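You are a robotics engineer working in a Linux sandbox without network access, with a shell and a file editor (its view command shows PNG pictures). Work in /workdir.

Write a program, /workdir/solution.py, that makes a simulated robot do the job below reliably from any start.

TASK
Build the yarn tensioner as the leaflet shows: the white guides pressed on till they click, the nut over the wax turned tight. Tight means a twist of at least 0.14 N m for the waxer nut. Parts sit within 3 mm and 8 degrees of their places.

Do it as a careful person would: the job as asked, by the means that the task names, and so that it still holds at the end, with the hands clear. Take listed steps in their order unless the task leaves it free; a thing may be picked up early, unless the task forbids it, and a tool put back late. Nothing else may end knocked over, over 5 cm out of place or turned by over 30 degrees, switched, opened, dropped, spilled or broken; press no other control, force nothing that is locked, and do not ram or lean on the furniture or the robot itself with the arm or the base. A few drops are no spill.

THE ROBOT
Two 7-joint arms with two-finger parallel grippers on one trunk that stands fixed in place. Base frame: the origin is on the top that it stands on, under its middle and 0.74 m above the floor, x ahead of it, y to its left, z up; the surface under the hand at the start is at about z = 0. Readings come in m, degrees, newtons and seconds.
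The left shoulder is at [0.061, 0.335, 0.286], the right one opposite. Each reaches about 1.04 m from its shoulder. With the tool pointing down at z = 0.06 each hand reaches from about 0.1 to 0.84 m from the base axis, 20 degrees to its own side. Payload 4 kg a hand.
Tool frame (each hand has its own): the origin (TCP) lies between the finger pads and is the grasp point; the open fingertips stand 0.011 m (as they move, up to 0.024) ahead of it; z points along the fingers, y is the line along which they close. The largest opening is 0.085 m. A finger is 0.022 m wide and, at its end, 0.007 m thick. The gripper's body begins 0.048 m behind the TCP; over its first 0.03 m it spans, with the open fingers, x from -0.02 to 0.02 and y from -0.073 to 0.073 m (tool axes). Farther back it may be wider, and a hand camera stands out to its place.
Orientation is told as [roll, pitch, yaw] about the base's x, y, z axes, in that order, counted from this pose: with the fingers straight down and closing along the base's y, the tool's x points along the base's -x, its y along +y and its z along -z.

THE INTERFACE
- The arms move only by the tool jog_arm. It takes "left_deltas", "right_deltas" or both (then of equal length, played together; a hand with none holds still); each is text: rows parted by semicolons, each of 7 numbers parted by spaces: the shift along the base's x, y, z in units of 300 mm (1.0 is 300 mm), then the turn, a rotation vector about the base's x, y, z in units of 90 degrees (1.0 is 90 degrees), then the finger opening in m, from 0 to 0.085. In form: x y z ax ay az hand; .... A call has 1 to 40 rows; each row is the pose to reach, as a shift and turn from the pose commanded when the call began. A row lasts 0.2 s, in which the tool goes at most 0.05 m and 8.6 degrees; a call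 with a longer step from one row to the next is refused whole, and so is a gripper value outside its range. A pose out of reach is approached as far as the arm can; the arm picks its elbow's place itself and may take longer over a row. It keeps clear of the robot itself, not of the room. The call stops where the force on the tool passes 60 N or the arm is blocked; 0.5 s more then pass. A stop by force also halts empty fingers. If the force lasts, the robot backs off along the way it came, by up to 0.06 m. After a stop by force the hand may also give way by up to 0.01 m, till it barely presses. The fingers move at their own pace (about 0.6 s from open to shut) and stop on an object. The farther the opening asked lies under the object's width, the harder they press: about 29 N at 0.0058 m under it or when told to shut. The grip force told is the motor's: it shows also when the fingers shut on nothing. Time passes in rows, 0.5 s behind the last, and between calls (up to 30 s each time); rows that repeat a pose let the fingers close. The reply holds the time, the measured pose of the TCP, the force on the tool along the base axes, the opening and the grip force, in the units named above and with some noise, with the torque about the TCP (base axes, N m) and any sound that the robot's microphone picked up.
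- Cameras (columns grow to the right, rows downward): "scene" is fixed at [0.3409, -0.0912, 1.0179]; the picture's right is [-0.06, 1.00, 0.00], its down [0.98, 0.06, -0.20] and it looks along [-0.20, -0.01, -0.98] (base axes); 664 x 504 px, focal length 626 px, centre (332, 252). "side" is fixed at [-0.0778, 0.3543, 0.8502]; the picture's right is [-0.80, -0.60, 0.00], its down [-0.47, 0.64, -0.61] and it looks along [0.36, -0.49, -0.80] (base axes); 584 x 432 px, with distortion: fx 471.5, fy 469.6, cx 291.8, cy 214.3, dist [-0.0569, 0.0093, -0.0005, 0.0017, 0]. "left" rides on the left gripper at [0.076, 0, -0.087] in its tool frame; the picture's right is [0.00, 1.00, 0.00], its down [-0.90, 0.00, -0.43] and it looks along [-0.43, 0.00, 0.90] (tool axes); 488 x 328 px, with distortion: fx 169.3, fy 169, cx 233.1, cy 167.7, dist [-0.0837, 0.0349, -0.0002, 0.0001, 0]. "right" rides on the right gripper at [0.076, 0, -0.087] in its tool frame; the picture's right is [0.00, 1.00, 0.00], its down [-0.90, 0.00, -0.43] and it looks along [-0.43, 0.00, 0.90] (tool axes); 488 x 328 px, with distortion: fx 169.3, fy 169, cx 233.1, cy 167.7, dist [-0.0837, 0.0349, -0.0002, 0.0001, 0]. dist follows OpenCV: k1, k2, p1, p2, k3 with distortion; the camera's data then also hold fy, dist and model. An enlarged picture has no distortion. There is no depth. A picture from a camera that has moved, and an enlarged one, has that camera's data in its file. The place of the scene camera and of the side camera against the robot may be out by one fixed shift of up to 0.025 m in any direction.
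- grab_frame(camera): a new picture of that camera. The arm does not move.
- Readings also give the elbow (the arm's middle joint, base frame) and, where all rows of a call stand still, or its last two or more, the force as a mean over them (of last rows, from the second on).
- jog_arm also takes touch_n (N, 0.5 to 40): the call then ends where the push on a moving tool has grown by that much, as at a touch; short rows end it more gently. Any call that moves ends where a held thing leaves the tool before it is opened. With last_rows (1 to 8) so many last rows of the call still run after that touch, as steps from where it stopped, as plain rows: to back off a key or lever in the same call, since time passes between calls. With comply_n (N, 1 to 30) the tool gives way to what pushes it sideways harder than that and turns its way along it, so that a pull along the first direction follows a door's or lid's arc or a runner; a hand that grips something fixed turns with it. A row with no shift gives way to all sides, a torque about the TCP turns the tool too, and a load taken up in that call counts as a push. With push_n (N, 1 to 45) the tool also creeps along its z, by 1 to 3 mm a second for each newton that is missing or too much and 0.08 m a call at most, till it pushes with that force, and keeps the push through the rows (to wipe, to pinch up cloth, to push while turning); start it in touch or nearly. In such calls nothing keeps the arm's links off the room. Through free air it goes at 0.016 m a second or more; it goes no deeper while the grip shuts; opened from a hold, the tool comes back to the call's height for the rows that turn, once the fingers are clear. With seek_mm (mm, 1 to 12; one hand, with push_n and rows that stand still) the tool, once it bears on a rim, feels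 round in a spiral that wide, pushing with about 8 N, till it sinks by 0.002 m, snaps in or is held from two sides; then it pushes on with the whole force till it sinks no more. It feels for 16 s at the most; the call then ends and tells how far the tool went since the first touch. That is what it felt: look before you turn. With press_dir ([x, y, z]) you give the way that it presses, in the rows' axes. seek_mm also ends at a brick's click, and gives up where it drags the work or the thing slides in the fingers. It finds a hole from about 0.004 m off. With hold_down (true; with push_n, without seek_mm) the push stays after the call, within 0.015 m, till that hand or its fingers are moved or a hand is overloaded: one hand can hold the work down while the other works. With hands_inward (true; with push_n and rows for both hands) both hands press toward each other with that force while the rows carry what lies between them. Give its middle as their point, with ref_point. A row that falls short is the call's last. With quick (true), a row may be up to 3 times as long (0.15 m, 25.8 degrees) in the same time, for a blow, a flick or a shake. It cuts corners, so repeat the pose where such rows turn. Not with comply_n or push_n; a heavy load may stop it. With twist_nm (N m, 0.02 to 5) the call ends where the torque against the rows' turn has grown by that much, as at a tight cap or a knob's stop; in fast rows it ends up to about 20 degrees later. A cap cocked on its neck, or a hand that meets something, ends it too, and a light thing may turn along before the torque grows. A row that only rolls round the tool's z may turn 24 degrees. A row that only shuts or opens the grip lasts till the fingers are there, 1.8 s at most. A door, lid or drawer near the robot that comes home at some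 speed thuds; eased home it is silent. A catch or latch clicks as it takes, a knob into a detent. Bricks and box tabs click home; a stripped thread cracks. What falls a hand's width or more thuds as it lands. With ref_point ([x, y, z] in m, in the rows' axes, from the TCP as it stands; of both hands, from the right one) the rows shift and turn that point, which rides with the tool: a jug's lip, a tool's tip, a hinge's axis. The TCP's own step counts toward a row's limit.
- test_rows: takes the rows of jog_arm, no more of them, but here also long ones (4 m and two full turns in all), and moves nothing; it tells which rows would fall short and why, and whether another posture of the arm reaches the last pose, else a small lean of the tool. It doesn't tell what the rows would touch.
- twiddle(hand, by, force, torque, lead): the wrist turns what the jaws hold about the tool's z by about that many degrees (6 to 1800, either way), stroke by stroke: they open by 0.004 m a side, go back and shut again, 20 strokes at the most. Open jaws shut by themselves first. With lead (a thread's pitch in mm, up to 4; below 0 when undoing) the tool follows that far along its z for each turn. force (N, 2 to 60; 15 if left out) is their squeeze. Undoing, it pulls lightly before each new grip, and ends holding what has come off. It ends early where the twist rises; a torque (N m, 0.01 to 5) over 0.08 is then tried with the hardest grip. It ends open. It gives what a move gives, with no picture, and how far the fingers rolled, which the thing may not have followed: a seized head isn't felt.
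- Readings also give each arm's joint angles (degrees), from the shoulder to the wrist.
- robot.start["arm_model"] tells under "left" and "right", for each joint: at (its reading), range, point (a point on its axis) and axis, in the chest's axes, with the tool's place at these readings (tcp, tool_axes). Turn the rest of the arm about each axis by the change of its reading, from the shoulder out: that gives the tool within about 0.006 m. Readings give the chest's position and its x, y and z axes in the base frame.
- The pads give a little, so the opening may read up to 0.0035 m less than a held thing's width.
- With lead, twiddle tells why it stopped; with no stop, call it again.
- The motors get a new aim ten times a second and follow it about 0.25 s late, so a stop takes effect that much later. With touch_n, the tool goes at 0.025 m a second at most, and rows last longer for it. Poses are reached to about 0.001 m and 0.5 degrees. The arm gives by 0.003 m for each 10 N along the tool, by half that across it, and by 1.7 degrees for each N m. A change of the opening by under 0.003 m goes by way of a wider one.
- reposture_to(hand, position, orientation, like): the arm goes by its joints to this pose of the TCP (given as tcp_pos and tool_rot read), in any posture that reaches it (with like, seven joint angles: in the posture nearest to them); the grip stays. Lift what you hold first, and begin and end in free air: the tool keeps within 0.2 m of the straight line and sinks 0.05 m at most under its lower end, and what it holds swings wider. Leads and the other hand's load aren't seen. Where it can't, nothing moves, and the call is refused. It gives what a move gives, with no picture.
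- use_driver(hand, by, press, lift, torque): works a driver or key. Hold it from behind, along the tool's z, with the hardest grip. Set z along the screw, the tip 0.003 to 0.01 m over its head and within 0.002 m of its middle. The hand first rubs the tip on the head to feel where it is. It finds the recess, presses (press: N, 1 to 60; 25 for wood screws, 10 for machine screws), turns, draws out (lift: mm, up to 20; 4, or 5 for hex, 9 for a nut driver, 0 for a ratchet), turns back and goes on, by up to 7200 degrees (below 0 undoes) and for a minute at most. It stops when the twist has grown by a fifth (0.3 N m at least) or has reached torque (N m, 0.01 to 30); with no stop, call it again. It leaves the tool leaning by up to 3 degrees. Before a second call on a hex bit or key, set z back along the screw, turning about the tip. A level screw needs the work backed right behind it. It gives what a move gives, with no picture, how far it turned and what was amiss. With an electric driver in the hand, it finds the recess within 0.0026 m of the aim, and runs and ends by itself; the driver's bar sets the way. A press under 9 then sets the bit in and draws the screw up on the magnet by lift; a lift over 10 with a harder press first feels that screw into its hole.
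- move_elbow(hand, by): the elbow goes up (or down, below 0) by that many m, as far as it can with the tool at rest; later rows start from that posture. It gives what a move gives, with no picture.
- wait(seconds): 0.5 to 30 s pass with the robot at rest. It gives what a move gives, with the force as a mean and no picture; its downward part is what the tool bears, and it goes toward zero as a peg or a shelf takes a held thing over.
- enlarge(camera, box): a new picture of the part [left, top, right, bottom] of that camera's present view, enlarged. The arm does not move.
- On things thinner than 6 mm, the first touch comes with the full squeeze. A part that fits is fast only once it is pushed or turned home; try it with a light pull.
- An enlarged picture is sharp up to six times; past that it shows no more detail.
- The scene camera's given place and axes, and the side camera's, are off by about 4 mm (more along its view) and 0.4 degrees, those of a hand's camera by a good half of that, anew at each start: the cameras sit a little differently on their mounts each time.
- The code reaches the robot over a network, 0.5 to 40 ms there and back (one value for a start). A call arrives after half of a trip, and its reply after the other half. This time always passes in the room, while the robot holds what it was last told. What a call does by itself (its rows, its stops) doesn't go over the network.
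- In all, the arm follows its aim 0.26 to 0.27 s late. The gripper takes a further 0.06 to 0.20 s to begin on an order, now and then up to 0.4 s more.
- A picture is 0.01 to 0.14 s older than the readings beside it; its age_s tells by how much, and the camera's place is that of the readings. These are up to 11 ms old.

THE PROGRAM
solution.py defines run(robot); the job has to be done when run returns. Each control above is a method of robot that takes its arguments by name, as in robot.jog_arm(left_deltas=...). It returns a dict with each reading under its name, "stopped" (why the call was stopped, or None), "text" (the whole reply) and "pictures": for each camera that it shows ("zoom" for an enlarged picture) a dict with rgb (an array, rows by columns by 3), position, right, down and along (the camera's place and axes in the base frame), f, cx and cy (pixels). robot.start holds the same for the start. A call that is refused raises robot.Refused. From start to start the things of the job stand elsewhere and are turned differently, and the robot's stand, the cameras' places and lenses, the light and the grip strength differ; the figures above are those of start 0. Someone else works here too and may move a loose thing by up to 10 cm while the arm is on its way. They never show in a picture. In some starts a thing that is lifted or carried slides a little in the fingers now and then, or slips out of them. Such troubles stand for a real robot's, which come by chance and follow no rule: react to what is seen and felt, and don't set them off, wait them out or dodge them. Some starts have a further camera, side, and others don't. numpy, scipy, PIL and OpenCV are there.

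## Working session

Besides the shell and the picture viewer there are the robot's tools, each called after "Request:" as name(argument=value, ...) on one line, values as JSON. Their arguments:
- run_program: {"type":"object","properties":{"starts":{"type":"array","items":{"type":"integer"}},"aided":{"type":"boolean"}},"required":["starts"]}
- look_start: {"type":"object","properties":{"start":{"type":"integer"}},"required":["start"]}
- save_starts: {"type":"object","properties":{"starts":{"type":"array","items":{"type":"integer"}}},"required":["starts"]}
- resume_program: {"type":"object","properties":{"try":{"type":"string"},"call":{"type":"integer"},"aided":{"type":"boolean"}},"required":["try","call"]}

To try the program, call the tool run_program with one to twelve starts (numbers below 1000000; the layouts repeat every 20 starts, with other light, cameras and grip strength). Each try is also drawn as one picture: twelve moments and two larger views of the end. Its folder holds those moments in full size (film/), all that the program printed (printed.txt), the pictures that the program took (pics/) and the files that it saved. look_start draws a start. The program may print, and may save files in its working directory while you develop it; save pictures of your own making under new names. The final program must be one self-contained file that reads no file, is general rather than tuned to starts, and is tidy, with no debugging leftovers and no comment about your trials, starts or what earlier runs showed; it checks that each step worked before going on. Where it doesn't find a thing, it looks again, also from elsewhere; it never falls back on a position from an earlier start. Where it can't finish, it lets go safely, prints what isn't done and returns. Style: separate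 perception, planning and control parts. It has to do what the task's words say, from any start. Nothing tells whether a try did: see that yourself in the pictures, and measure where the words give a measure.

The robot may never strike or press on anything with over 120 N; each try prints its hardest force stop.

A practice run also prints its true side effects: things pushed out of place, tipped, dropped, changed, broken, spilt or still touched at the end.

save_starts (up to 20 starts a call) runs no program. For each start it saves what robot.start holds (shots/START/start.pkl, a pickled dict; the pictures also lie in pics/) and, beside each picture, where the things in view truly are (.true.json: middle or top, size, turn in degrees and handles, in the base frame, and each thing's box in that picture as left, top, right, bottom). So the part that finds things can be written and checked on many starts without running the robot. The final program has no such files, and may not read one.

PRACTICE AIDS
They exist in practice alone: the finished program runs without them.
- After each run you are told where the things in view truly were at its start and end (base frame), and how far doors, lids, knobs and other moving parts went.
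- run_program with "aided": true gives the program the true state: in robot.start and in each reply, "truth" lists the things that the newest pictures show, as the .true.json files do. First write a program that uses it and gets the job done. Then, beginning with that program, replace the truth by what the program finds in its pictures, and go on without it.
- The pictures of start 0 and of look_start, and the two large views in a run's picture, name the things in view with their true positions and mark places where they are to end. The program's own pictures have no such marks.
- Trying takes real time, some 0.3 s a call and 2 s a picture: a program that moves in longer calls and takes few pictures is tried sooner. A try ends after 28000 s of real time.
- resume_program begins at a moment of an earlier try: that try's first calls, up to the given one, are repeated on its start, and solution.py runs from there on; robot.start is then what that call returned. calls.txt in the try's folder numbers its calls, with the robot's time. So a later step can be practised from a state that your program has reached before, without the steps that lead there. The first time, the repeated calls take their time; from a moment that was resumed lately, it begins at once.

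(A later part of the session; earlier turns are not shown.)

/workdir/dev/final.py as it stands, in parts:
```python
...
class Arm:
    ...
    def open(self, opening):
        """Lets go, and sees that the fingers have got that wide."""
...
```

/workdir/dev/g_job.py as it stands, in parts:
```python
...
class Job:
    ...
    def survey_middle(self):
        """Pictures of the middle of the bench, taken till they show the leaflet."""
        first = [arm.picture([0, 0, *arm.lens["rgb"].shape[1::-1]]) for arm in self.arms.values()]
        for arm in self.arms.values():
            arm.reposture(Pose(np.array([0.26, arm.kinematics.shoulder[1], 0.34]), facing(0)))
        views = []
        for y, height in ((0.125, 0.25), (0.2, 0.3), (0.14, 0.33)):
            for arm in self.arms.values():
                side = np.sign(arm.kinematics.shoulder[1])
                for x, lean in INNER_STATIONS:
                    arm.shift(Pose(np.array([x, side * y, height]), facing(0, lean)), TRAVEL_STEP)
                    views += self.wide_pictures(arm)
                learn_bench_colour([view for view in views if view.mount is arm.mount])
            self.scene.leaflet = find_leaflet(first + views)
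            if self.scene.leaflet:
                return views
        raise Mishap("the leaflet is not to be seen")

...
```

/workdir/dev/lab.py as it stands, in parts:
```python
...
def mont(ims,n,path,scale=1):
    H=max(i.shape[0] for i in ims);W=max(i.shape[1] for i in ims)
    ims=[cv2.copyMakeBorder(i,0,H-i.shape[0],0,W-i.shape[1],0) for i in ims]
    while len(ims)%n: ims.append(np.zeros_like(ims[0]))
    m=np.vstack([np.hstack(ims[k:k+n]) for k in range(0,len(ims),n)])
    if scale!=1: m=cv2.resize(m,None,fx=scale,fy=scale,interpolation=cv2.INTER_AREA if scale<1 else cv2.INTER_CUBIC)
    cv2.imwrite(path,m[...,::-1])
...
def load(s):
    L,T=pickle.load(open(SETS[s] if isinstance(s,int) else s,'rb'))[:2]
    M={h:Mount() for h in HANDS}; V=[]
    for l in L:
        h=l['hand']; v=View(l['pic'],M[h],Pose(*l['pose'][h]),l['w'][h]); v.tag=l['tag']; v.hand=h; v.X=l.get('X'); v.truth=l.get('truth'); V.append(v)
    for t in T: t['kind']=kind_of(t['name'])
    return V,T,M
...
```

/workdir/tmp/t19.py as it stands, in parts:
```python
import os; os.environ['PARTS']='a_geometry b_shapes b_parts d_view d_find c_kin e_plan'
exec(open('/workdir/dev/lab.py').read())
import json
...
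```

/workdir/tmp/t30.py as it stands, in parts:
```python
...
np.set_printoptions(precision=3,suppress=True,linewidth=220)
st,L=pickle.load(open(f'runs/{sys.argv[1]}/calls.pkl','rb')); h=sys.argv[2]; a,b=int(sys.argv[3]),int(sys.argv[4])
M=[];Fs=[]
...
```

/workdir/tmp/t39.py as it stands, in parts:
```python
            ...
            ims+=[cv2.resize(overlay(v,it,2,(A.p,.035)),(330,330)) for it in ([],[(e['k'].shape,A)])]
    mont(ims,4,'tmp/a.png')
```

Request:
run_program(starts=[41,43,44,45,48,50,52,53,54,55,56,59])

```text
start 41: the program ran to its end; ended at 637 s after 416 calls; force stops 0; side effects: none; picture: runs/013_start41/film.png
truly, at the start (base frame, m): tensioner bed middle [0.345, -0.01, 0.032], turned -90.0 degrees; steel tension disc middle [0.334, 0.191, 0.014], turned 155.0 degrees; brass tension cup middle [0.48, 0.041, 0.005], turned -176.0 degrees; red tension weight middle [0.493, 0.358, 0.017], turned 132.0 degrees; steel tension disc middle [0.431, 0.438, 0.005], turned -65.0 degrees; brass tension cup middle [0.218, 0.028, 0.005], turned -76.0 degrees; blue tension weight middle [0.243, 0.43, 0.012], turned -30.0 degrees; wax roll middle [0.491, -0.101, 0.009], turned -176.0 degrees; wax cover middle [0.31, -0.209, 0.012], turned 27.0 degrees; porcelain yarn guide middle [0.154, -0.296, 0.018], turned -120.0 degrees; porcelain yarn guide middle [0.173, -0.401, 0.018], turned 147.0 degrees; waxer nut middle [0.478, -0.325, 0.017], turned 43.0 degrees; disc board middle [0.379, 0.277, 0.005], turned -89.0 degrees; tensioner leaflet middle [0.645, -0.023, 0.133], turned -90.0 degrees; waxer parts board middle [0.389, -0.308, 0.005], turned -92.0 degrees
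truly, at the end (base frame, m): tensioner bed middle [0.345, -0.01, 0.032], turned -90.0 degrees; steel tension disc middle [0.344, 0.051, 0.032], turned 150.0 degrees; brass tension cup middle [0.48, 0.041, 0.005], turned -176.0 degrees; red tension weight middle [0.493, 0.358, 0.017], turned 132.0 degrees; steel tension disc middle [0.431, 0.438, 0.005], turned -65.0 degrees; brass tension cup middle [0.218, 0.028, 0.005], turned -76.0 degrees; blue tension weight middle [0.243, 0.43, 0.012], turned -30.0 degrees; wax roll middle [0.491, -0.101, 0.009], turned -176.0 degrees; wax cover middle [0.31, -0.209, 0.012], turned 27.0 degrees; porcelain yarn guide middle [0.344, 0.111, 0.038], turned 121.0 degrees; porcelain yarn guide middle [0.345, -0.132, 0.038], turned 87.0 degrees; waxer nut middle [0.478, -0.325, 0.017], turned 43.0 degrees
Trouble with the steel disc on the outer post: the steel disc has left the left fingers.
Giving up: the steel disc on the outer post did not go on in 12 tries.
Not done: the steel disc on the outer post.
Not done: the steel disc on the middle post.
Not done: the brass cup on the outer post.
Not done: the brass cup on the middle post.
Not done: the red weight on the outer post.
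Not done: the blue weight on the middle post.
Not done: the wax roll on the square post.
Not done: the wax cover on the square post.
Not done: the waxer nut on the waxer's stud.
built 2 real 1277 cpu 130

start 43: the program ran to its end; ended at 969 s after 494 calls; force stops 0; side effects: none; picture: runs/013_start43/film.png
truly, at the start (base frame, m): tensioner bed middle [0.321, -0.028, 0.032], turned -89.0 degrees; steel tension disc middle [0.179, 0.049, 0.005], turned -4.0 degrees; brass tension cup middle [0.402, 0.039, 0.005], turned 8.0 degrees; red tension weight middle [0.506, 0.201, 0.008], turned 95.0 degrees; steel tension disc middle [0.44, 0.235, 0.014], turned 99.0 degrees; brass tension cup middle [0.49, 0.107, 0.005], turned 56.0 degrees; blue tension weight middle [0.239, 0.239, 0.021], turned 106.0 degrees; wax roll middle [0.178, -0.164, 0.009], turned -55.0 degrees; wax cover middle [0.489, -0.261, 0.014], turned -134.0 degrees; porcelain yarn guide middle [0.247, -0.099, 0.018], turned 177.0 degrees; porcelain yarn guide middle [0.079, -0.226, 0.018], turned 91.0 degrees; waxer nut middle [0.156, -0.423, 0.008], turned 21.0 degrees; disc board middle [0.341, 0.25, 0.005], turned -87.0 degrees; tensioner leaflet middle [0.642, -0.033, 0.133], turned -91.0 degrees; waxer parts board middle [0.394, -0.307, 0.005], turned -91.0 degrees
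truly, at the end (base frame, m): tensioner bed middle [0.317, -0.058, 0.032], turned -90.0 degrees; steel tension disc middle [0.315, 0.004, 0.025], turned -124.0 degrees; brass tension cup middle [0.316, 0.004, 0.035], turned 23.0 degrees; red tension weight middle [0.316, 0.003, 0.04], turned 55.0 degrees; steel tension disc middle [0.317, -0.061, 0.025], turned 87.0 degrees; brass tension cup middle [0.317, -0.061, 0.035], turned 71.0 degrees; blue tension weight middle [0.317, -0.061, 0.044], turned -7.0 degrees; wax roll middle [0.317, -0.125, 0.036], turned -89.0 degrees; wax cover middle [0.318, -0.125, 0.05], turned 121.0 degrees; porcelain yarn guide middle [0.316, 0.063, 0.038], turned -32.0 degrees; porcelain yarn guide middle [0.317, -0.18, 0.038], turned 91.0 degrees; waxer nut middle [0.317, -0.125, 0.063], turned 8.0 degrees
Trouble with the porcelain guide on the pin by the outer post: the bed was not where it had been seen.
built 11 real 2124 cpu 149

start 44: the program ran to its end; ended at 901 s after 460 calls; force stops 0; side effects: none; picture: runs/013_start44/film.png
truly, at the start (base frame, m): tensioner bed middle [0.315, -0.082, 0.032], turned -90.0 degrees; steel tension disc middle [0.587, 0.276, 0.005], turned -114.0 degrees; brass tension cup middle [0.469, 0.37, 0.005], turned 146.0 degrees; red tension weight middle [0.253, 0.31, 0.012], turned 89.0 degrees; steel tension disc middle [0.46, 0.001, 0.005], turned 98.0 degrees; brass tension cup middle [0.214, 0.025, 0.005], turned 140.0 degrees; blue tension weight middle [0.397, -0.039, 0.012], turned 118.0 degrees; wax roll middle [0.222, -0.124, 0.009], turned 155.0 degrees; wax cover middle [0.425, -0.219, 0.005], turned 147.0 degrees; porcelain yarn guide middle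 [0.243, -0.37, 0.027], turned 110.0 degrees; porcelain yarn guide middle [0.426, -0.093, 0.018], turned -31.0 degrees; waxer nut middle [0.315, -0.292, 0.017], turned -154.0 degrees; tensioner leaflet middle [0.643, -0.056, 0.133], turned -91.0 degrees; waxer parts board middle [0.362, -0.363, 0.005], turned -93.0 degrees; disc board middle [0.343, 0.223, 0.005], turned -80.0 degrees
truly, at the end (base frame, m): tensioner bed middle [0.315, -0.082, 0.032], turned -90.0 degrees; steel tension disc middle [0.315, -0.086, 0.025], turned -84.0 degrees; brass tension cup middle [0.315, -0.085, 0.035], turned -167.0 degrees; red tension weight middle [0.314, -0.02, 0.04], turned -163.0 degrees; steel tension disc middle [0.315, -0.02, 0.025], turned 37.0 degrees; brass tension cup middle [0.315, -0.02, 0.035], turned 80.0 degrees; blue tension weight middle [0.315, -0.086, 0.044], turned 139.0 degrees; wax roll middle [0.315, -0.149, 0.036], turned -179.0 degrees; wax cover middle [0.315, -0.15, 0.05], turned 132.0 degrees; porcelain yarn guide middle [0.315, -0.204, 0.038], turned 96.0 degrees; porcelain yarn guide middle [0.315, 0.039, 0.038], turned 28.0 degrees; waxer nut middle [0.315, -0.149, 0.063], turned 57.0 degrees
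built 11 real 2064 cpu 170

start 45: the program ran to its end; ended at 959 s after 491 calls; force stops 0; side effects: none; picture: runs/013_start45/film.png
truly, at the start (base frame, m): tensioner bed middle [0.333, -0.049, 0.032], turned -14.0 degrees; steel tension disc middle [0.328, 0.098, 0.005], turned 4.0 degrees; brass tension cup middle [0.352, 0.388, 0.014], turned 69.0 degrees; red tension weight middle [0.212, 0.081, 0.008], turned -171.0 degrees; steel tension disc middle [0.431, 0.311, 0.014], turned -106.0 degrees; brass tension cup middle [0.178, 0.173, 0.005], turned 92.0 degrees; blue tension weight middle [0.412, 0.107, 0.012], turned 41.0 degrees; wax roll middle [0.231, -0.248, 0.015], turned 39.0 degrees; wax cover middle [0.566, -0.357, 0.005], turned -41.0 degrees; porcelain yarn guide middle [0.469, -0.149, 0.018], turned -84.0 degrees; porcelain yarn guide middle [0.431, -0.177, 0.018], turned -8.0 degrees; waxer nut middle [0.339, -0.271, 0.017], turned 50.0 degrees; disc board middle [0.352, 0.299, 0.005], turned -88.0 degrees; waxer parts board middle [0.365, -0.3, 0.005], turned -90.0 degrees; tensioner leaflet middle [0.635, -0.015, 0.133], turned -88.0 degrees
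truly, at the end (base frame, m): tensioner bed middle [0.333, -0.049, 0.032], turned -14.0 degrees; steel tension disc middle [0.274, -0.034, 0.025], turned -86.0 degrees; brass tension cup middle [0.335, -0.05, 0.035], turned 75.0 degrees; red tension weight middle [0.273, -0.033, 0.04], turned -160.0 degrees; steel tension disc middle [0.336, -0.049, 0.025], turned -59.0 degrees; brass tension cup middle [0.273, -0.034, 0.035], turned -28.0 degrees; blue tension weight middle [0.336, -0.05, 0.044], turned 59.0 degrees; wax roll middle [0.398, -0.066, 0.036], turned 75.0 degrees; wax cover middle [0.398, -0.066, 0.05], turned -9.0 degrees; porcelain yarn guide middle [0.451, -0.079, 0.038], turned -144.0 degrees; porcelain yarn guide middle [0.216, -0.019, 0.038], turned -143.0 degrees; waxer nut middle [0.398, -0.066, 0.063], turned -68.0 degrees
Trouble with the porcelain guide on the pin by the waxer: the right arm did not get where it was sent.
built 11 real 2068 cpu 156

start 48: the program ran to its end; ended at 1074 s after 532 calls; force stops 0; side effects: none; picture: runs/013_start48/film.png
truly, at the start (base frame, m): tensioner bed middle [0.218, -0.075, 0.032], turned 60.0 degrees; steel tension disc middle [0.082, 0.154, 0.005], turned 93.0 degrees; brass tension cup middle [0.513, 0.274, 0.005], turned 74.0 degrees; red tension weight middle [0.153, 0.152, 0.008], turned -175.0 degrees; steel tension disc middle [0.365, 0.282, 0.011], turned -119.0 degrees; brass tension cup middle [0.41, 0.191, 0.014], turned 129.0 degrees; blue tension weight middle [0.403, -0.095, 0.012], turned -178.0 degrees; wax roll middle [0.207, -0.294, 0.014], turned -150.0 degrees; wax cover middle [0.511, -0.461, 0.005], turned -31.0 degrees; porcelain yarn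 guide middle [0.307, -0.466, 0.027], turned 0.0 degrees; porcelain yarn guide middle [0.133, -0.543, 0.018], turned -173.0 degrees; waxer nut middle [0.257, -0.457, 0.017], turned -7.0 degrees; tensioner leaflet middle [0.568, -0.129, 0.133], turned -87.0 degrees; waxer parts board middle [0.29, -0.405, 0.005], turned -93.0 degrees; disc board middle [0.315, 0.18, 0.005], turned -90.0 degrees
truly, at the end (base frame, m): tensioner bed middle [0.218, -0.075, 0.032], turned 60.0 degrees; steel tension disc middle [0.187, -0.129, 0.025], turned 124.0 degrees; brass tension cup middle [0.22, -0.073, 0.035], turned -12.0 degrees; red tension weight middle [0.188, -0.129, 0.04], turned 167.0 degrees; steel tension disc middle [0.22, -0.073, 0.025], turned 108.0 degrees; brass tension cup middle [0.187, -0.13, 0.035], turned -128.0 degrees; blue tension weight middle [0.22, -0.073, 0.044], turned 153.0 degrees; wax roll middle [0.251, -0.017, 0.036], turned -29.0 degrees; wax cover middle [0.251, -0.017, 0.05], turned 60.0 degrees; porcelain yarn guide middle [0.158, -0.181, 0.038], turned -180.0 degrees; porcelain yarn guide middle [0.278, 0.031, 0.038], turned -38.0 degrees; waxer nut middle [0.251, -0.017, 0.063], turned -42.0 degrees
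Trouble with the brass cup on the outer post: the left fingers did not get the brass cup.
Trouble with the brass cup on the middle post: the brass cup has left the left fingers.
built 11 real 2156 cpu 162

start 50: the program ran to its end; ended at 974 s after 483 calls; force stops 0; side effects: none; picture: runs/013_start50/film.png
truly, at the start (base frame, m): tensioner bed middle [0.239, 0.012, 0.032], turned -92.0 degrees; steel tension disc middle [0.411, 0.366, 0.011], turned -66.0 degrees; brass tension cup middle [0.072, 0.243, 0.005], turned 15.0 degrees; red tension weight middle [0.108, 0.046, 0.008], turned -1.0 degrees; steel tension disc middle [0.228, 0.444, 0.005], turned 86.0 degrees; brass tension cup middle [0.395, 0.258, 0.014], turned -110.0 degrees; blue tension weight middle [0.324, 0.158, 0.012], turned 76.0 degrees; wax roll middle [0.042, -0.249, 0.009], turned -98.0 degrees; wax cover middle [0.317, -0.008, 0.005], turned -4.0 degrees; porcelain yarn guide middle [0.26, -0.143, 0.017], turned 1.0 degrees; porcelain yarn guide middle [0.26, -0.214, 0.027], turned -54.0 degrees; waxer nut middle [0.329, 0.058, 0.008], turned -66.0 degrees; tensioner leaflet middle [0.54, 0.058, 0.133], turned -88.0 degrees; disc board middle [0.278, 0.316, 0.005], turned -88.0 degrees; waxer parts board middle [0.273, -0.25, 0.005], turned -88.0 degrees
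truly, at the end (base frame, m): tensioner bed middle [0.239, 0.011, 0.032], turned -92.0 degrees; steel tension disc middle [0.241, 0.074, 0.025], turned -158.0 degrees; brass tension cup middle [0.239, 0.008, 0.035], turned 44.0 degrees; red tension weight middle [0.242, 0.073, 0.04], turned 83.0 degrees; steel tension disc middle [0.239, 0.009, 0.025], turned -48.0 degrees; brass tension cup middle [0.242, 0.073, 0.035], turned -157.0 degrees; blue tension weight middle [0.239, 0.008, 0.044], turned 88.0 degrees; wax roll middle [0.237, -0.055, 0.036], turned 180.0 degrees; wax cover middle [0.237, -0.055, 0.05], turned -81.0 degrees; porcelain yarn guide middle [0.243, 0.132, 0.038], turned -1.0 degrees; porcelain yarn guide middle [0.235, -0.111, 0.038], turned -41.0 degrees; waxer nut middle [0.237, -0.056, 0.063], turned -111.0 degrees
built 11 real 2187 cpu 199

start 52: the program ran to its end; ended at 1030 s after 512 calls; force stops 0; side effects: none; picture: runs/013_start52/film.png
truly, at the start (base frame, m): tensioner bed middle [0.227, -0.032, 0.032], turned -22.0 degrees; steel tension disc middle [0.188, 0.294, 0.011], turned -174.0 degrees; brass tension cup middle [0.162, 0.105, 0.005], turned -27.0 degrees; red tension weight middle [0.331, 0.097, 0.008], turned -168.0 degrees; steel tension disc middle [0.265, 0.113, 0.005], turned -150.0 degrees; brass tension cup middle [0.197, 0.378, 0.013], turned -173.0 degrees; blue tension weight middle [0.326, 0.151, 0.012], turned -76.0 degrees; wax roll middle [0.293, -0.43, 0.014], turned 113.0 degrees; wax cover middle [0.427, -0.124, 0.005], turned 165.0 degrees; porcelain yarn guide middle [0.375, -0.305, 0.027], turned -117.0 degrees; porcelain yarn guide middle [0.158, -0.254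, 0.018], turned 48.0 degrees; waxer nut middle [0.317, -0.196, 0.008], turned 11.0 degrees; tensioner leaflet middle [0.59, -0.025, 0.133], turned -87.0 degrees; waxer parts board middle [0.325, -0.329, 0.005], turned -95.0 degrees; disc board middle [0.325, 0.305, 0.005], turned -81.0 degrees
truly, at the end (base frame, m): tensioner bed middle [0.227, -0.033, 0.032], turned -22.0 degrees; steel tension disc middle [0.229, -0.034, 0.025], turned 156.0 degrees; brass tension cup middle [0.17, -0.01, 0.035], turned -73.0 degrees; red tension weight middle [0.169, -0.01, 0.04], turned -153.0 degrees; steel tension disc middle [0.169, -0.009, 0.025], turned 83.0 degrees; brass tension cup middle [0.229, -0.034, 0.035], turned 94.0 degrees; blue tension weight middle [0.23, -0.033, 0.044], turned -59.0 degrees; wax roll middle [0.29, -0.057, 0.036], turned 158.0 degrees; wax cover middle [0.29, -0.058, 0.05], turned 143.0 degrees; porcelain yarn guide middle [0.34, -0.078, 0.038], turned -94.0 degrees; porcelain yarn guide middle [0.115, 0.013, 0.038], turned 41.0 degrees; waxer nut middle [0.289, -0.058, 0.063], turned -82.0 degrees
Trouble with the steel disc on the outer post: it is no longer where it was seen.
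Trouble with the brass cup on the middle post: the left arm did not get where it was sent.
built 11 real 2135 cpu 193

start 53: the program ran to its end; ended at 951 s after 460 calls; force stops 0; side effects: none; picture: runs/013_start53/film.png
truly, at the start (base frame, m): tensioner bed middle [0.314, -0.266, 0.032], turned -175.0 degrees; steel tension disc middle [0.336, -0.02, 0.011], turned 13.0 degrees; brass tension cup middle [0.47, -0.055, 0.005], turned 171.0 degrees; red tension weight middle [0.492, 0.235, 0.008], turned 79.0 degrees; steel tension disc middle [0.196, -0.148, 0.005], turned 63.0 degrees; brass tension cup middle [0.122, 0.061, 0.005], turned 35.0 degrees; blue tension weight middle [0.338, -0.171, 0.012], turned -143.0 degrees; wax roll middle [0.432, -0.378, 0.009], turned 35.0 degrees; wax cover middle [0.256, -0.391, 0.005], turned 70.0 degrees; porcelain yarn guide middle [0.409, -0.176, 0.018], turned 98.0 degrees; porcelain yarn guide middle [0.5, -0.362, 0.018], turned -80.0 degrees; waxer nut middle [0.491, -0.44, 0.011], turned 24.0 degrees; waxer parts board middle [0.355, -0.525, 0.005], turned -95.0 degrees; tensioner leaflet middle [0.64, -0.197, 0.133], turned -91.0 degrees; disc board middle [0.365, 0.08, 0.005], turned -90.0 degrees
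truly, at the end (base frame, m): tensioner bed middle [0.314, -0.266, 0.032], turned -175.0 degrees; steel tension disc middle [0.311, -0.265, 0.025], turned -146.0 degrees; brass tension cup middle [0.376, -0.26, 0.035], turned 26.0 degrees; red tension weight middle [0.376, -0.26, 0.04], turned -37.0 degrees; steel tension disc middle [0.375, -0.26, 0.025], turned 23.0 degrees; brass tension cup middle [0.311, -0.266, 0.035], turned -49.0 degrees; blue tension weight middle [0.311, -0.265, 0.044], turned 133.0 degrees; wax roll middle [0.247, -0.271, 0.036], turned -85.0 degrees; wax cover middle [0.247, -0.271, 0.05], turned 119.0 degrees; porcelain yarn guide middle [0.434, -0.255, 0.038], turned 26.0 degrees; porcelain yarn guide middle [0.192, -0.276, 0.038], turned -149.0 degrees; waxer nut middle [0.247, -0.272, 0.063], turned 52.0 degrees
built 11 real 2113 cpu 167

start 54: the program ran to its end; ended at 934 s after 497 calls; force stops 0; side effects: none; picture: runs/013_start54/film.png
truly, at the start (base frame, m): tensioner bed middle [0.298, -0.17, 0.032], turned -91.0 degrees; steel tension disc middle [0.17, -0.062, 0.005], turned -178.0 degrees; brass tension cup middle [0.386, -0.116, 0.005], turned 64.0 degrees; red tension weight middle [0.422, 0.028, 0.017], turned 38.0 degrees; steel tension disc middle [0.39, -0.029, 0.005], turned -168.0 degrees; brass tension cup middle [0.42, -0.203, 0.005], turned 122.0 degrees; blue tension weight middle [0.443, -0.052, 0.012], turned 20.0 degrees; wax roll middle [0.539, -0.448, 0.009], turned -69.0 degrees; wax cover middle [0.184, -0.498, 0.014], turned 13.0 degrees; porcelain yarn guide middle [0.22, -0.232, 0.018], turned 96.0 degrees; porcelain yarn guide middle [0.488, -0.546, 0.018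], turned 155.0 degrees; waxer nut middle [0.18, -0.285, 0.008], turned -103.0 degrees; tensioner leaflet middle [0.585, -0.16, 0.133], turned -90.0 degrees; waxer parts board middle [0.298, -0.446, 0.005], turned -98.0 degrees; disc board middle [0.316, 0.118, 0.005], turned -90.0 degrees
truly, at the end (base frame, m): tensioner bed middle [0.299, -0.17, 0.032], turned -91.0 degrees; steel tension disc middle [0.298, -0.173, 0.025], turned 166.0 degrees; brass tension cup middle [0.299, -0.109, 0.035], turned -11.0 degrees; red tension weight middle [0.299, -0.108, 0.04], turned -84.0 degrees; steel tension disc middle [0.299, -0.108, 0.025], turned 148.0 degrees; brass tension cup middle [0.299, -0.173, 0.035], turned 121.0 degrees; blue tension weight middle [0.298, -0.173, 0.044], turned -152.0 degrees; wax roll middle [0.298, -0.237, 0.036], turned 90.0 degrees; wax cover middle [0.297, -0.237, 0.05], turned 88.0 degrees; porcelain yarn guide middle [0.3, -0.049, 0.038], turned 50.0 degrees; porcelain yarn guide middle [0.297, -0.292, 0.038], turned 155.0 degrees; waxer nut middle [0.298, -0.237, 0.063], turned -1.0 degrees
built 11 real 2189 cpu 150

start 55: the program ran to its end; ended at 929 s after 472 calls; force stops 0; side effects: none; picture: runs/013_start55/film.png
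truly, at the start (base frame, m): tensioner bed middle [0.209, 0.069, 0.032], turned 174.0 degrees; steel tension disc middle [0.175, 0.301, 0.005], turned 141.0 degrees; brass tension cup middle [0.306, 0.271, 0.005], turned 83.0 degrees; red tension weight middle [0.467, 0.082, 0.008], turned -6.0 degrees; steel tension disc middle [0.466, 0.443, 0.013], turned 173.0 degrees; brass tension cup middle [0.34, 0.167, 0.005], turned 127.0 degrees; blue tension weight middle [0.274, 0.158, 0.012], turned 30.0 degrees; wax roll middle [0.433, -0.144, 0.018], turned -120.0 degrees; wax cover middle [0.419, -0.252, 0.005], turned -58.0 degrees; porcelain yarn guide middle [0.307, -0.254, 0.018], turned 92.0 degrees; porcelain yarn guide middle [0.566, -0.088, 0.018], turned 164.0 degrees; waxer nut middle [0.459, -0.001, 0.011], turned -64.0 degrees; waxer parts board middle [0.365, -0.1, 0.005], turned -90.0 degrees; tensioner leaflet middle [0.628, 0.168, 0.133], turned -91.0 degrees; disc board middle [0.344, 0.48, 0.005], turned -104.0 degrees
truly, at the end (base frame, m): tensioner bed middle [0.208, 0.068, 0.032], turned 175.0 degrees; steel tension disc middle [0.27, 0.062, 0.025], turned -136.0 degrees; brass tension cup middle [0.205, 0.068, 0.035], turned -118.0 degrees; red tension weight middle [0.27, 0.063, 0.04], turned -68.0 degrees; steel tension disc middle [0.205, 0.069, 0.025], turned -125.0 degrees; brass tension cup middle [0.27, 0.063, 0.035], turned -12.0 degrees; blue tension weight middle [0.205, 0.068, 0.044], turned -70.0 degrees; wax roll middle [0.141, 0.074, 0.036], turned -95.0 degrees; wax cover middle [0.142, 0.074, 0.05], turned 177.0 degrees; porcelain yarn guide middle [0.087, 0.079, 0.038], turned 72.0 degrees; porcelain yarn guide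 middle [0.329, 0.057, 0.038], turned 145.0 degrees; waxer nut middle [0.142, 0.074, 0.063], turned 118.0 degrees
built 11 real 2111 cpu 140

start 56: the program ran to its end; ended at 1165 s after 609 calls; force stops 0; side effects: none; picture: runs/013_start56/film.png
truly, at the start (base frame, m): tensioner bed middle [0.306, -0.005, 0.032], turned -86.0 degrees; steel tension disc middle [0.4, 0.342, 0.011], turned 82.0 degrees; brass tension cup middle [0.453, 0.256, 0.005], turned 44.0 degrees; red tension weight middle [0.104, 0.053, 0.008], turned -76.0 degrees; steel tension disc middle [0.205, 0.081, 0.005], turned -148.0 degrees; brass tension cup middle [0.223, 0.188, 0.013], turned -48.0 degrees; blue tension weight middle [0.032, 0.192, 0.012], turned -110.0 degrees; wax roll middle [0.203, -0.089, 0.009], turned 16.0 degrees; wax cover middle [0.175, -0.231, 0.014], turned -22.0 degrees; porcelain yarn guide middle [0.009, -0.216, 0.018], turned -101.0 degrees; porcelain yarn guide middle [0.288, -0.304, 0.027], turned 98.0 degrees; waxer nut middle [0.077, -0.246, 0.008], turned -46.0 degrees; tensioner leaflet middle [0.535, -0.01, 0.133], turned -90.0 degrees; disc board middle [0.265, 0.28, 0.005], turned -90.0 degrees; waxer parts board middle [0.273, -0.29, 0.005], turned -95.0 degrees
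truly, at the end (base frame, m): tensioner bed middle [0.306, -0.006, 0.032], turned -86.0 degrees; steel tension disc middle [0.306, -0.008, 0.025], turned -7.0 degrees; brass tension cup middle [0.305, -0.009, 0.035], turned -132.0 degrees; red tension weight middle [0.302, 0.056, 0.04], turned -177.0 degrees; steel tension disc middle [0.302, 0.056, 0.025], turned 110.0 degrees; brass tension cup middle [0.302, 0.056, 0.035], turned -40.0 degrees; blue tension weight middle [0.306, -0.009, 0.044], turned -173.0 degrees; wax roll middle [0.31, -0.073, 0.036], turned -86.0 degrees; wax cover middle [0.31, -0.072, 0.05], turned 82.0 degrees; porcelain yarn guide middle [0.314, -0.127, 0.038], turned -66.0 degrees; porcelain yarn guide middle [0.298, 0.115, 0.038], turned 116.0 degrees; waxer nut middle [0.31, -0.072, 0.063], turned 104.0 degrees
Trouble with the waxer nut on the waxer's stud: it does not get tight.
built 11 real 2659 cpu 248

start 59: the program ran to its end; ended at 1017 s after 478 calls; force stops 0; side effects: none; picture: runs/013_start59/film.png
truly, at the start (base frame, m): tensioner bed middle [0.176, -0.135, 0.032], turned -3.0 degrees; steel tension disc middle [0.368, 0.06, 0.005], turned 46.0 degrees; brass tension cup middle [0.386, 0.381, 0.013], turned -18.0 degrees; red tension weight middle [0.455, 0.036, 0.008], turned 72.0 degrees; steel tension disc middle [0.323, 0.287, 0.014], turned 141.0 degrees; brass tension cup middle [0.473, 0.195, 0.014], turned 24.0 degrees; blue tension weight middle [0.27, 0.063, 0.012], turned -78.0 degrees; wax roll middle [0.301, -0.224, 0.018], turned -64.0 degrees; wax cover middle [0.439, -0.186, 0.005], turned -63.0 degrees; porcelain yarn guide middle [0.254, -0.366, 0.027], turned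 -46.0 degrees; porcelain yarn guide middle [0.48, -0.062, 0.018], turned -142.0 degrees; waxer nut middle [0.42, -0.068, 0.008], turned -6.0 degrees; tensioner leaflet middle [0.635, -0.01, 0.133], turned -90.0 degrees; waxer parts board middle [0.352, -0.303, 0.005], turned -95.0 degrees; disc board middle [0.36, 0.289, 0.005], turned -95.0 degrees
truly, at the end (base frame, m): tensioner bed middle [0.176, -0.135, 0.032], turned -3.0 degrees; steel tension disc middle [0.113, -0.132, 0.025], turned 163.0 degrees; brass tension cup middle [0.178, -0.136, 0.035], turned 86.0 degrees; red tension weight middle [0.114, -0.132, 0.04], turned 155.0 degrees; steel tension disc middle [0.179, -0.135, 0.025], turned -119.0 degrees; brass tension cup middle [0.113, -0.132, 0.035], turned 95.0 degrees; blue tension weight middle [0.179, -0.135, 0.044], turned -10.0 degrees; wax roll middle [0.243, -0.139, 0.036], turned 88.0 degrees; wax cover middle [0.243, -0.138, 0.05], turned -141.0 degrees; porcelain yarn guide middle [0.055, -0.128, 0.038], turned 40.0 degrees; porcelain yarn guide middle [0.297, -0.142, 0.038], turned -116.0 degrees; waxer nut middle [0.242, -0.139, 0.063], turned -21.0 degrees
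Trouble with the waxer nut on the waxer's stud: the right fingers did not get the waxer nut.
built 11 real 2229 cpu 157
```

```bash
cd /workdir; grep -n -A62 "has left" runs/013_start41/log.txt | cut -c1-230 | head -120; ls runs/013_start41 runs/013_start41/pics | head -20
```

```text
88: 277.1 #151    ! lift the steel disc has left the left fingers
89- 277.1 #151   > recover 
90- 279.8 #153   > search  [332.2 191.9  82.7]
91- 289.8 #160    = find_parts  (9s)
92- 289.8 #160      loose 
93-              brass cup<[217.1  28.4   3.6] z[-0.  0.  1.] x0.0>c0.72 
94-              waxer nut<[ 478.6 -325.1   15.3] z[-0. -0.  1.] x-0.0>c0.70 
95-              wax roll<[ 490.2 -101.     8.4] z[-0. -0.  1.] x0.0>c0.70 
96-              brass cup<[479.1  40.7   3.4] z[ 0.03 -0.01  1.  ] x0.1>c0.69 
97-              steel disc<[429.2 437.7   4.7] z[-0.01  0.04  1.  ] x0.0>c0.68 
98-              red weight<[491.6 359.   15.9] z[-0. -0.  1.] x-0.0>c0.68 
99-              blue weight<[240.6 430.8  10.8] z[0. 0. 1.] x-0.0>c0.65 
100-              wax cover<[ 310. -210.   10.] z[0.02 0.45 0.89] x-93.2>c0.53 
101-              steel disc<[333.3 149.6   3.4] z[-0.04  0.12  0.99] x0.3>c0.63 
102-   doubt ['[396.1 -64.   19.7]', '[304.9 -59.   24.5]', '[533.2 145.2  19.2]', '[538.9  15.2  15.4]']
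103- 289.8 #160   > look_closely  [333.3 149.6   3.4]
104- 304.9 #164   = look_closely steel disc<[333.5 151.    2. ] z[0. 0. 1.] x0.0>c0.53 
105- 304.9 #164   = plan_fitting T(left p0 g<[ 0.   0.  18.9] z[ 0.  0. -1.] x-90.0> o56 goal<[344.   52.6  42.8] z[-0.  0. -1.] x-89.7> c2.3) 
106- 304.9 #164   > pick  T(left p0 g<[ 0.   0.  18.9] z[ 0.  0. -1.] x-90.0> o56 goal<[344.   52.6  42.8] z[-0.  0. -1.] x-89.7> c2.3)
107- 310.5 #166    = fit_again <[333.1 149.1   1.4] z[ 0. -0.  1.] x0.0> 
108- 313.1 #169       . jog_arm {'touch_n': 4} [333.  148.9  20.2] F [-0.4, 0.3, 0.8] M [0.03, 0.01, 0.0] R [-0.1, -0.1, 90.0]  w 0.0564 0.1   
109- 316.8 #170   > lift 
110- 316.8 #171       . jog_arm {'touch_n': 8} [334.2 148.4  33.3] F [0.6, -0.4, -0.1] M [-0.02, -0.01, -0.01] R [0.0, -0.1, 90.0]  w 0.0395 33.9   
111- 319.4 #173    = fit_held steel disc<[-1.9  1.5 16.8] z[-0.04 -0.   -1.  ] x0.0>c0.62 
112- 319.4 #173   > thread  the steel disc on the outer post
113- 322.3 #175    = fit_bed fit<[343.9  -9.9  -0.9] z[ 0. -0.  1.] x-89.9>s0.75 
114- 323.8 #177    = fit_held steel disc<[-2.3  1.2 16.9] z[-0.03 -0.   -1.  ] x0.0>c0.64 
115- 323.8 #178    = fit_bed fit<[343.9  -9.5  -0.7] z[ 0. -0.  1.] x-89.9>s0.70 
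116- 323.8 #178    > lower  the steel disc on the outer post <[345.1  49.7  40.9] z[-0.    0.03 -1.  ] x-89.8> 0.0006
117- 325.7 #180        . jog_arm {'touch_n': 5} [345.3  50.   71.4] F [0.1, 0.6, -0.2] M [0.03, 0.03, 0.02] R [0.0, -1.8, 90.2]  w 0.0395 33.7   
118- 328.4 #181        . jog_arm {'touch_n': 7} [345.   50.2  50.2] F [0.5, -0.2, 0.3] M [0.01, 0.01, 0.0] R [0.0, -1.7, 90.2]  w 0.0395 33.5 stopped in row 13 (left hand): the force on the tool changed by as much as was asked; th
119- 331.6 #181    = lower True 
120- 335.0 #183   > check  the steel disc on the outer post
121- 338.1 #187    = fit_bed fit<[343.8  -8.8  -1.2] z[ 0. -0.  1.] x-89.9>s0.64 
122- 338.1 #187    = find_on_post steel disc<[343.9  52.9  31.6] z[-0.    0.01  1.  ] x-89.9>c0.58 
123- 338.1 #187   = check steel disc<[343.9  52.9  31.6] z[-0.    0.01  1.  ] x-89.9>c0.58 
124- 338.1 #187   = plan_fitting T(left p0 g<[ 0.   0.  18.9] z[ 0.  0. -1.] x15.0> o56 goal<[343.8  53.1  43.2] z[-0.  0. -1.] x-89.9> c2.3) 
125- 338.1 #187   > pick  T(left p0 g<[ 0.   0.  18.9] z[ 0.  0. -1.] x15.0> o56 goal<[343.8  53.1  43.2] z[-0.  0. -1.] x-89.9> c2.3)
126- 341.1 #189    = fit_again <[343.7  52.7  31.8] z[-0.    0.01  1.  ] x-89.9> 
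127- 343.6 #192       . jog_arm {'touch_n': 4} [343.8  54.1  51. ] F [0.4, -0.3, 0.0] M [0.0, 0.0, -0.01] R [0.0, 0.5, 105.3]  w 0.0564 0.0   
128- 347.1 #193   > lift 
129- 347.1 #194       . jog_arm {'touch_n': 8} [344.5  53.8  62.5] F [-0.8, 2.2, -2.5] M [0.05, 0.01, 0.0] R [0.0, 0.3, 105.0]  w 0.0392 29.9   
130- 349.8 #196    = fit_held steel disc<[ 1.   0.6 18.6] z[-0.01 -0.   -1.  ] x0.2>c0.64 
131- 349.8 #196   > thread  the steel disc on the outer post
132- 351.4 #198    = fit_bed fit<[343.7  -9.5  -1.4] z[ 0. -0.  1.] x-90.0>s0.75 
133- 353.0 #200    = fit_held steel disc<[ 1.5  0.8 19.1] z[-0.01 -0.01 -1.  ] x0.2>c0.64 
134- 353.0 #201    = fit_bed fit<[343.9  -9.4  -1.2] z[ 0. -0.  1.] x-90.0>s0.71 
135- 353.0 #201    > lower  the steel disc on the outer post <[344.7  53.9  43. ] z[ 0.    0.01 -1.  ] x-89.7> 0.0006
136- 354.8 #203        . jog_arm {'touch_n': 5} [345.1  54.8  73.5] F [-0.5, -0.1, 0.0] M [0.02, 0.04, 0.03] R [-0.3, -0.6, 90.1]  w 0.0392 30.0   
137- 357.4 #204        . jog_arm {'touch_n': 7} [344.8  53.9  51. ] F [-0.6, -0.2, 0.1] M [-0.04, 0.0, -0.01] R [-0.3, -0.6, 90.1]  w 0.0392 29.7 stopped in row 15 (left hand): the force on the tool changed by as much as was asked
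138- 360.9 #204    = lower True 
139- 364.2 #206   > check  the steel disc on the outer post
140- 367.1 #210    = fit_bed fit<[343.7  -8.5  -1.3] z[ 0.   -0.01  1.  ] x-89.9>s0.64 
141- 367.1 #210    = find_on_post steel disc<[343.7  53.3  31.6] z[-0.    0.01  1.  ] x-89.9>c0.58 
142- 367.1 #210   = check steel disc<[343.7  53.3  31.6] z[-0.    0.01  1.  ] x-89.9>c0.58 
143- 367.1 #210   = plan_fitting T(left p0 g<[ 0.   0.  18.9] z[ 0.  0. -1.] x15.0> o56 goal<[343.7  53.4  43.2] z[-0.    0.01 -1.  ] x-89.9> c2.3) 
144- 367.1 #210   > pick  T(left p0 g<[ 0.   0.  18.9] z[ 0.  0. -1.] x15.0> o56 goal<[343.7  53.4  43.2] z[-0.    0.01 -1.  ] x-89.9> c2.3)
145- 370.1 #212    = fit_again <[343.6  52.7  31.7] z[-0.    0.01  1.  ] x-89.9> 
146- 372.6 #215       . jog_arm {'touch_n': 4} [343.3  53.1  50.2] F [0.6, -0.3, 0.4] M [0.01, 0.0, 0.0] R [0.0, 0.5, 104.9]  w 0.0559 0.0   
147- 376.9 #216   > lift 
148- 376.9 #217       . jog_arm {'touch_n': 8} [344.   53.4  62.8] F [0.8, 0.4, 1.5] M [-0.02, -0.01, 0.02] R [-0.1, 0.5, 104.9]  w 0.0398 34.3   
149- 379.5 #219    = fit_held steel disc<[ 0.2  0.9 18.6] z[-0.01 -0.   -1.  ] x-0.2>c0.65 
150- 379.5 #219   > thread  the steel disc on the outer post
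runs/013_start41:
calls.pkl
calls.txt
film
film.png
log.txt
pics
printed.txt
solution.py

runs/013_start41/pics:
000_left.json
000_left.png
000_right.json
000_right.png
000_scene.json
000_scene.png
000_side.json
000_side.png
001_zoom.json
```

View /workdir/runs/013_start41/film.png

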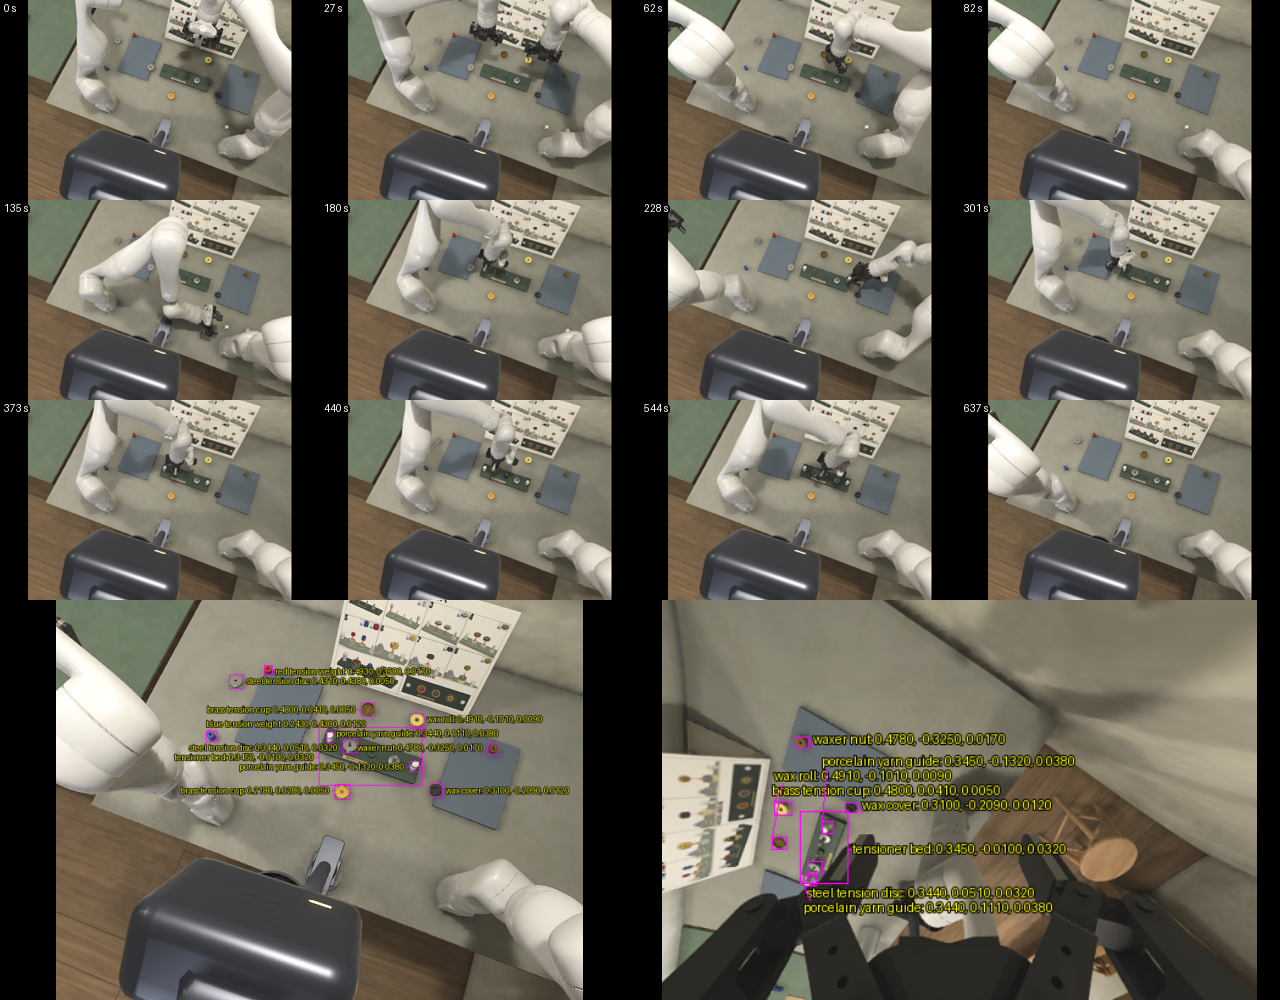

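```bash
cd /workdir; cat > tmp/t44.py <<'E'
"""pictures of a run between two calls: RUN from to"""
exec(open('dev/lab.py').read())
st,L=pickle.load(open(f'runs/{sys.argv[1]}/calls.pkl','rb')); ims=[]
for a in sys.argv[2:]:
  lo,hi=map(int,(a+'-'+a).split('-')[:2])
  for i in range(lo,hi+1):
    n,k,r=L[i]
    if n=='enlarge':
        im=cv2.imdecode(r['pictures']['zoom']['rgb'],1); im=cv2.resize(im,(600,403)); cv2.putText(im,str(i),(5,20),0,.7,(255,0,0),2); ims.append(im)
mont(ims,2 if len(ims)<7 else 3,'tmp/a.png',1 if len(ims)<7 else .75)
E
python tmp/t44.py 013_start41 160-166 172 186; grep -n "look_closely steel" runs/013_start41/log.txt
```

```text
80: 253.7 #141   = look_closely steel disc<[334.  191.1  12.7] z[-0.02  0.    1.  ] x89.5>c0.69 
104: 304.9 #164   = look_closely steel disc<[333.5 151.    2. ] z[0. 0. 1.] x0.0>c0.53 
```

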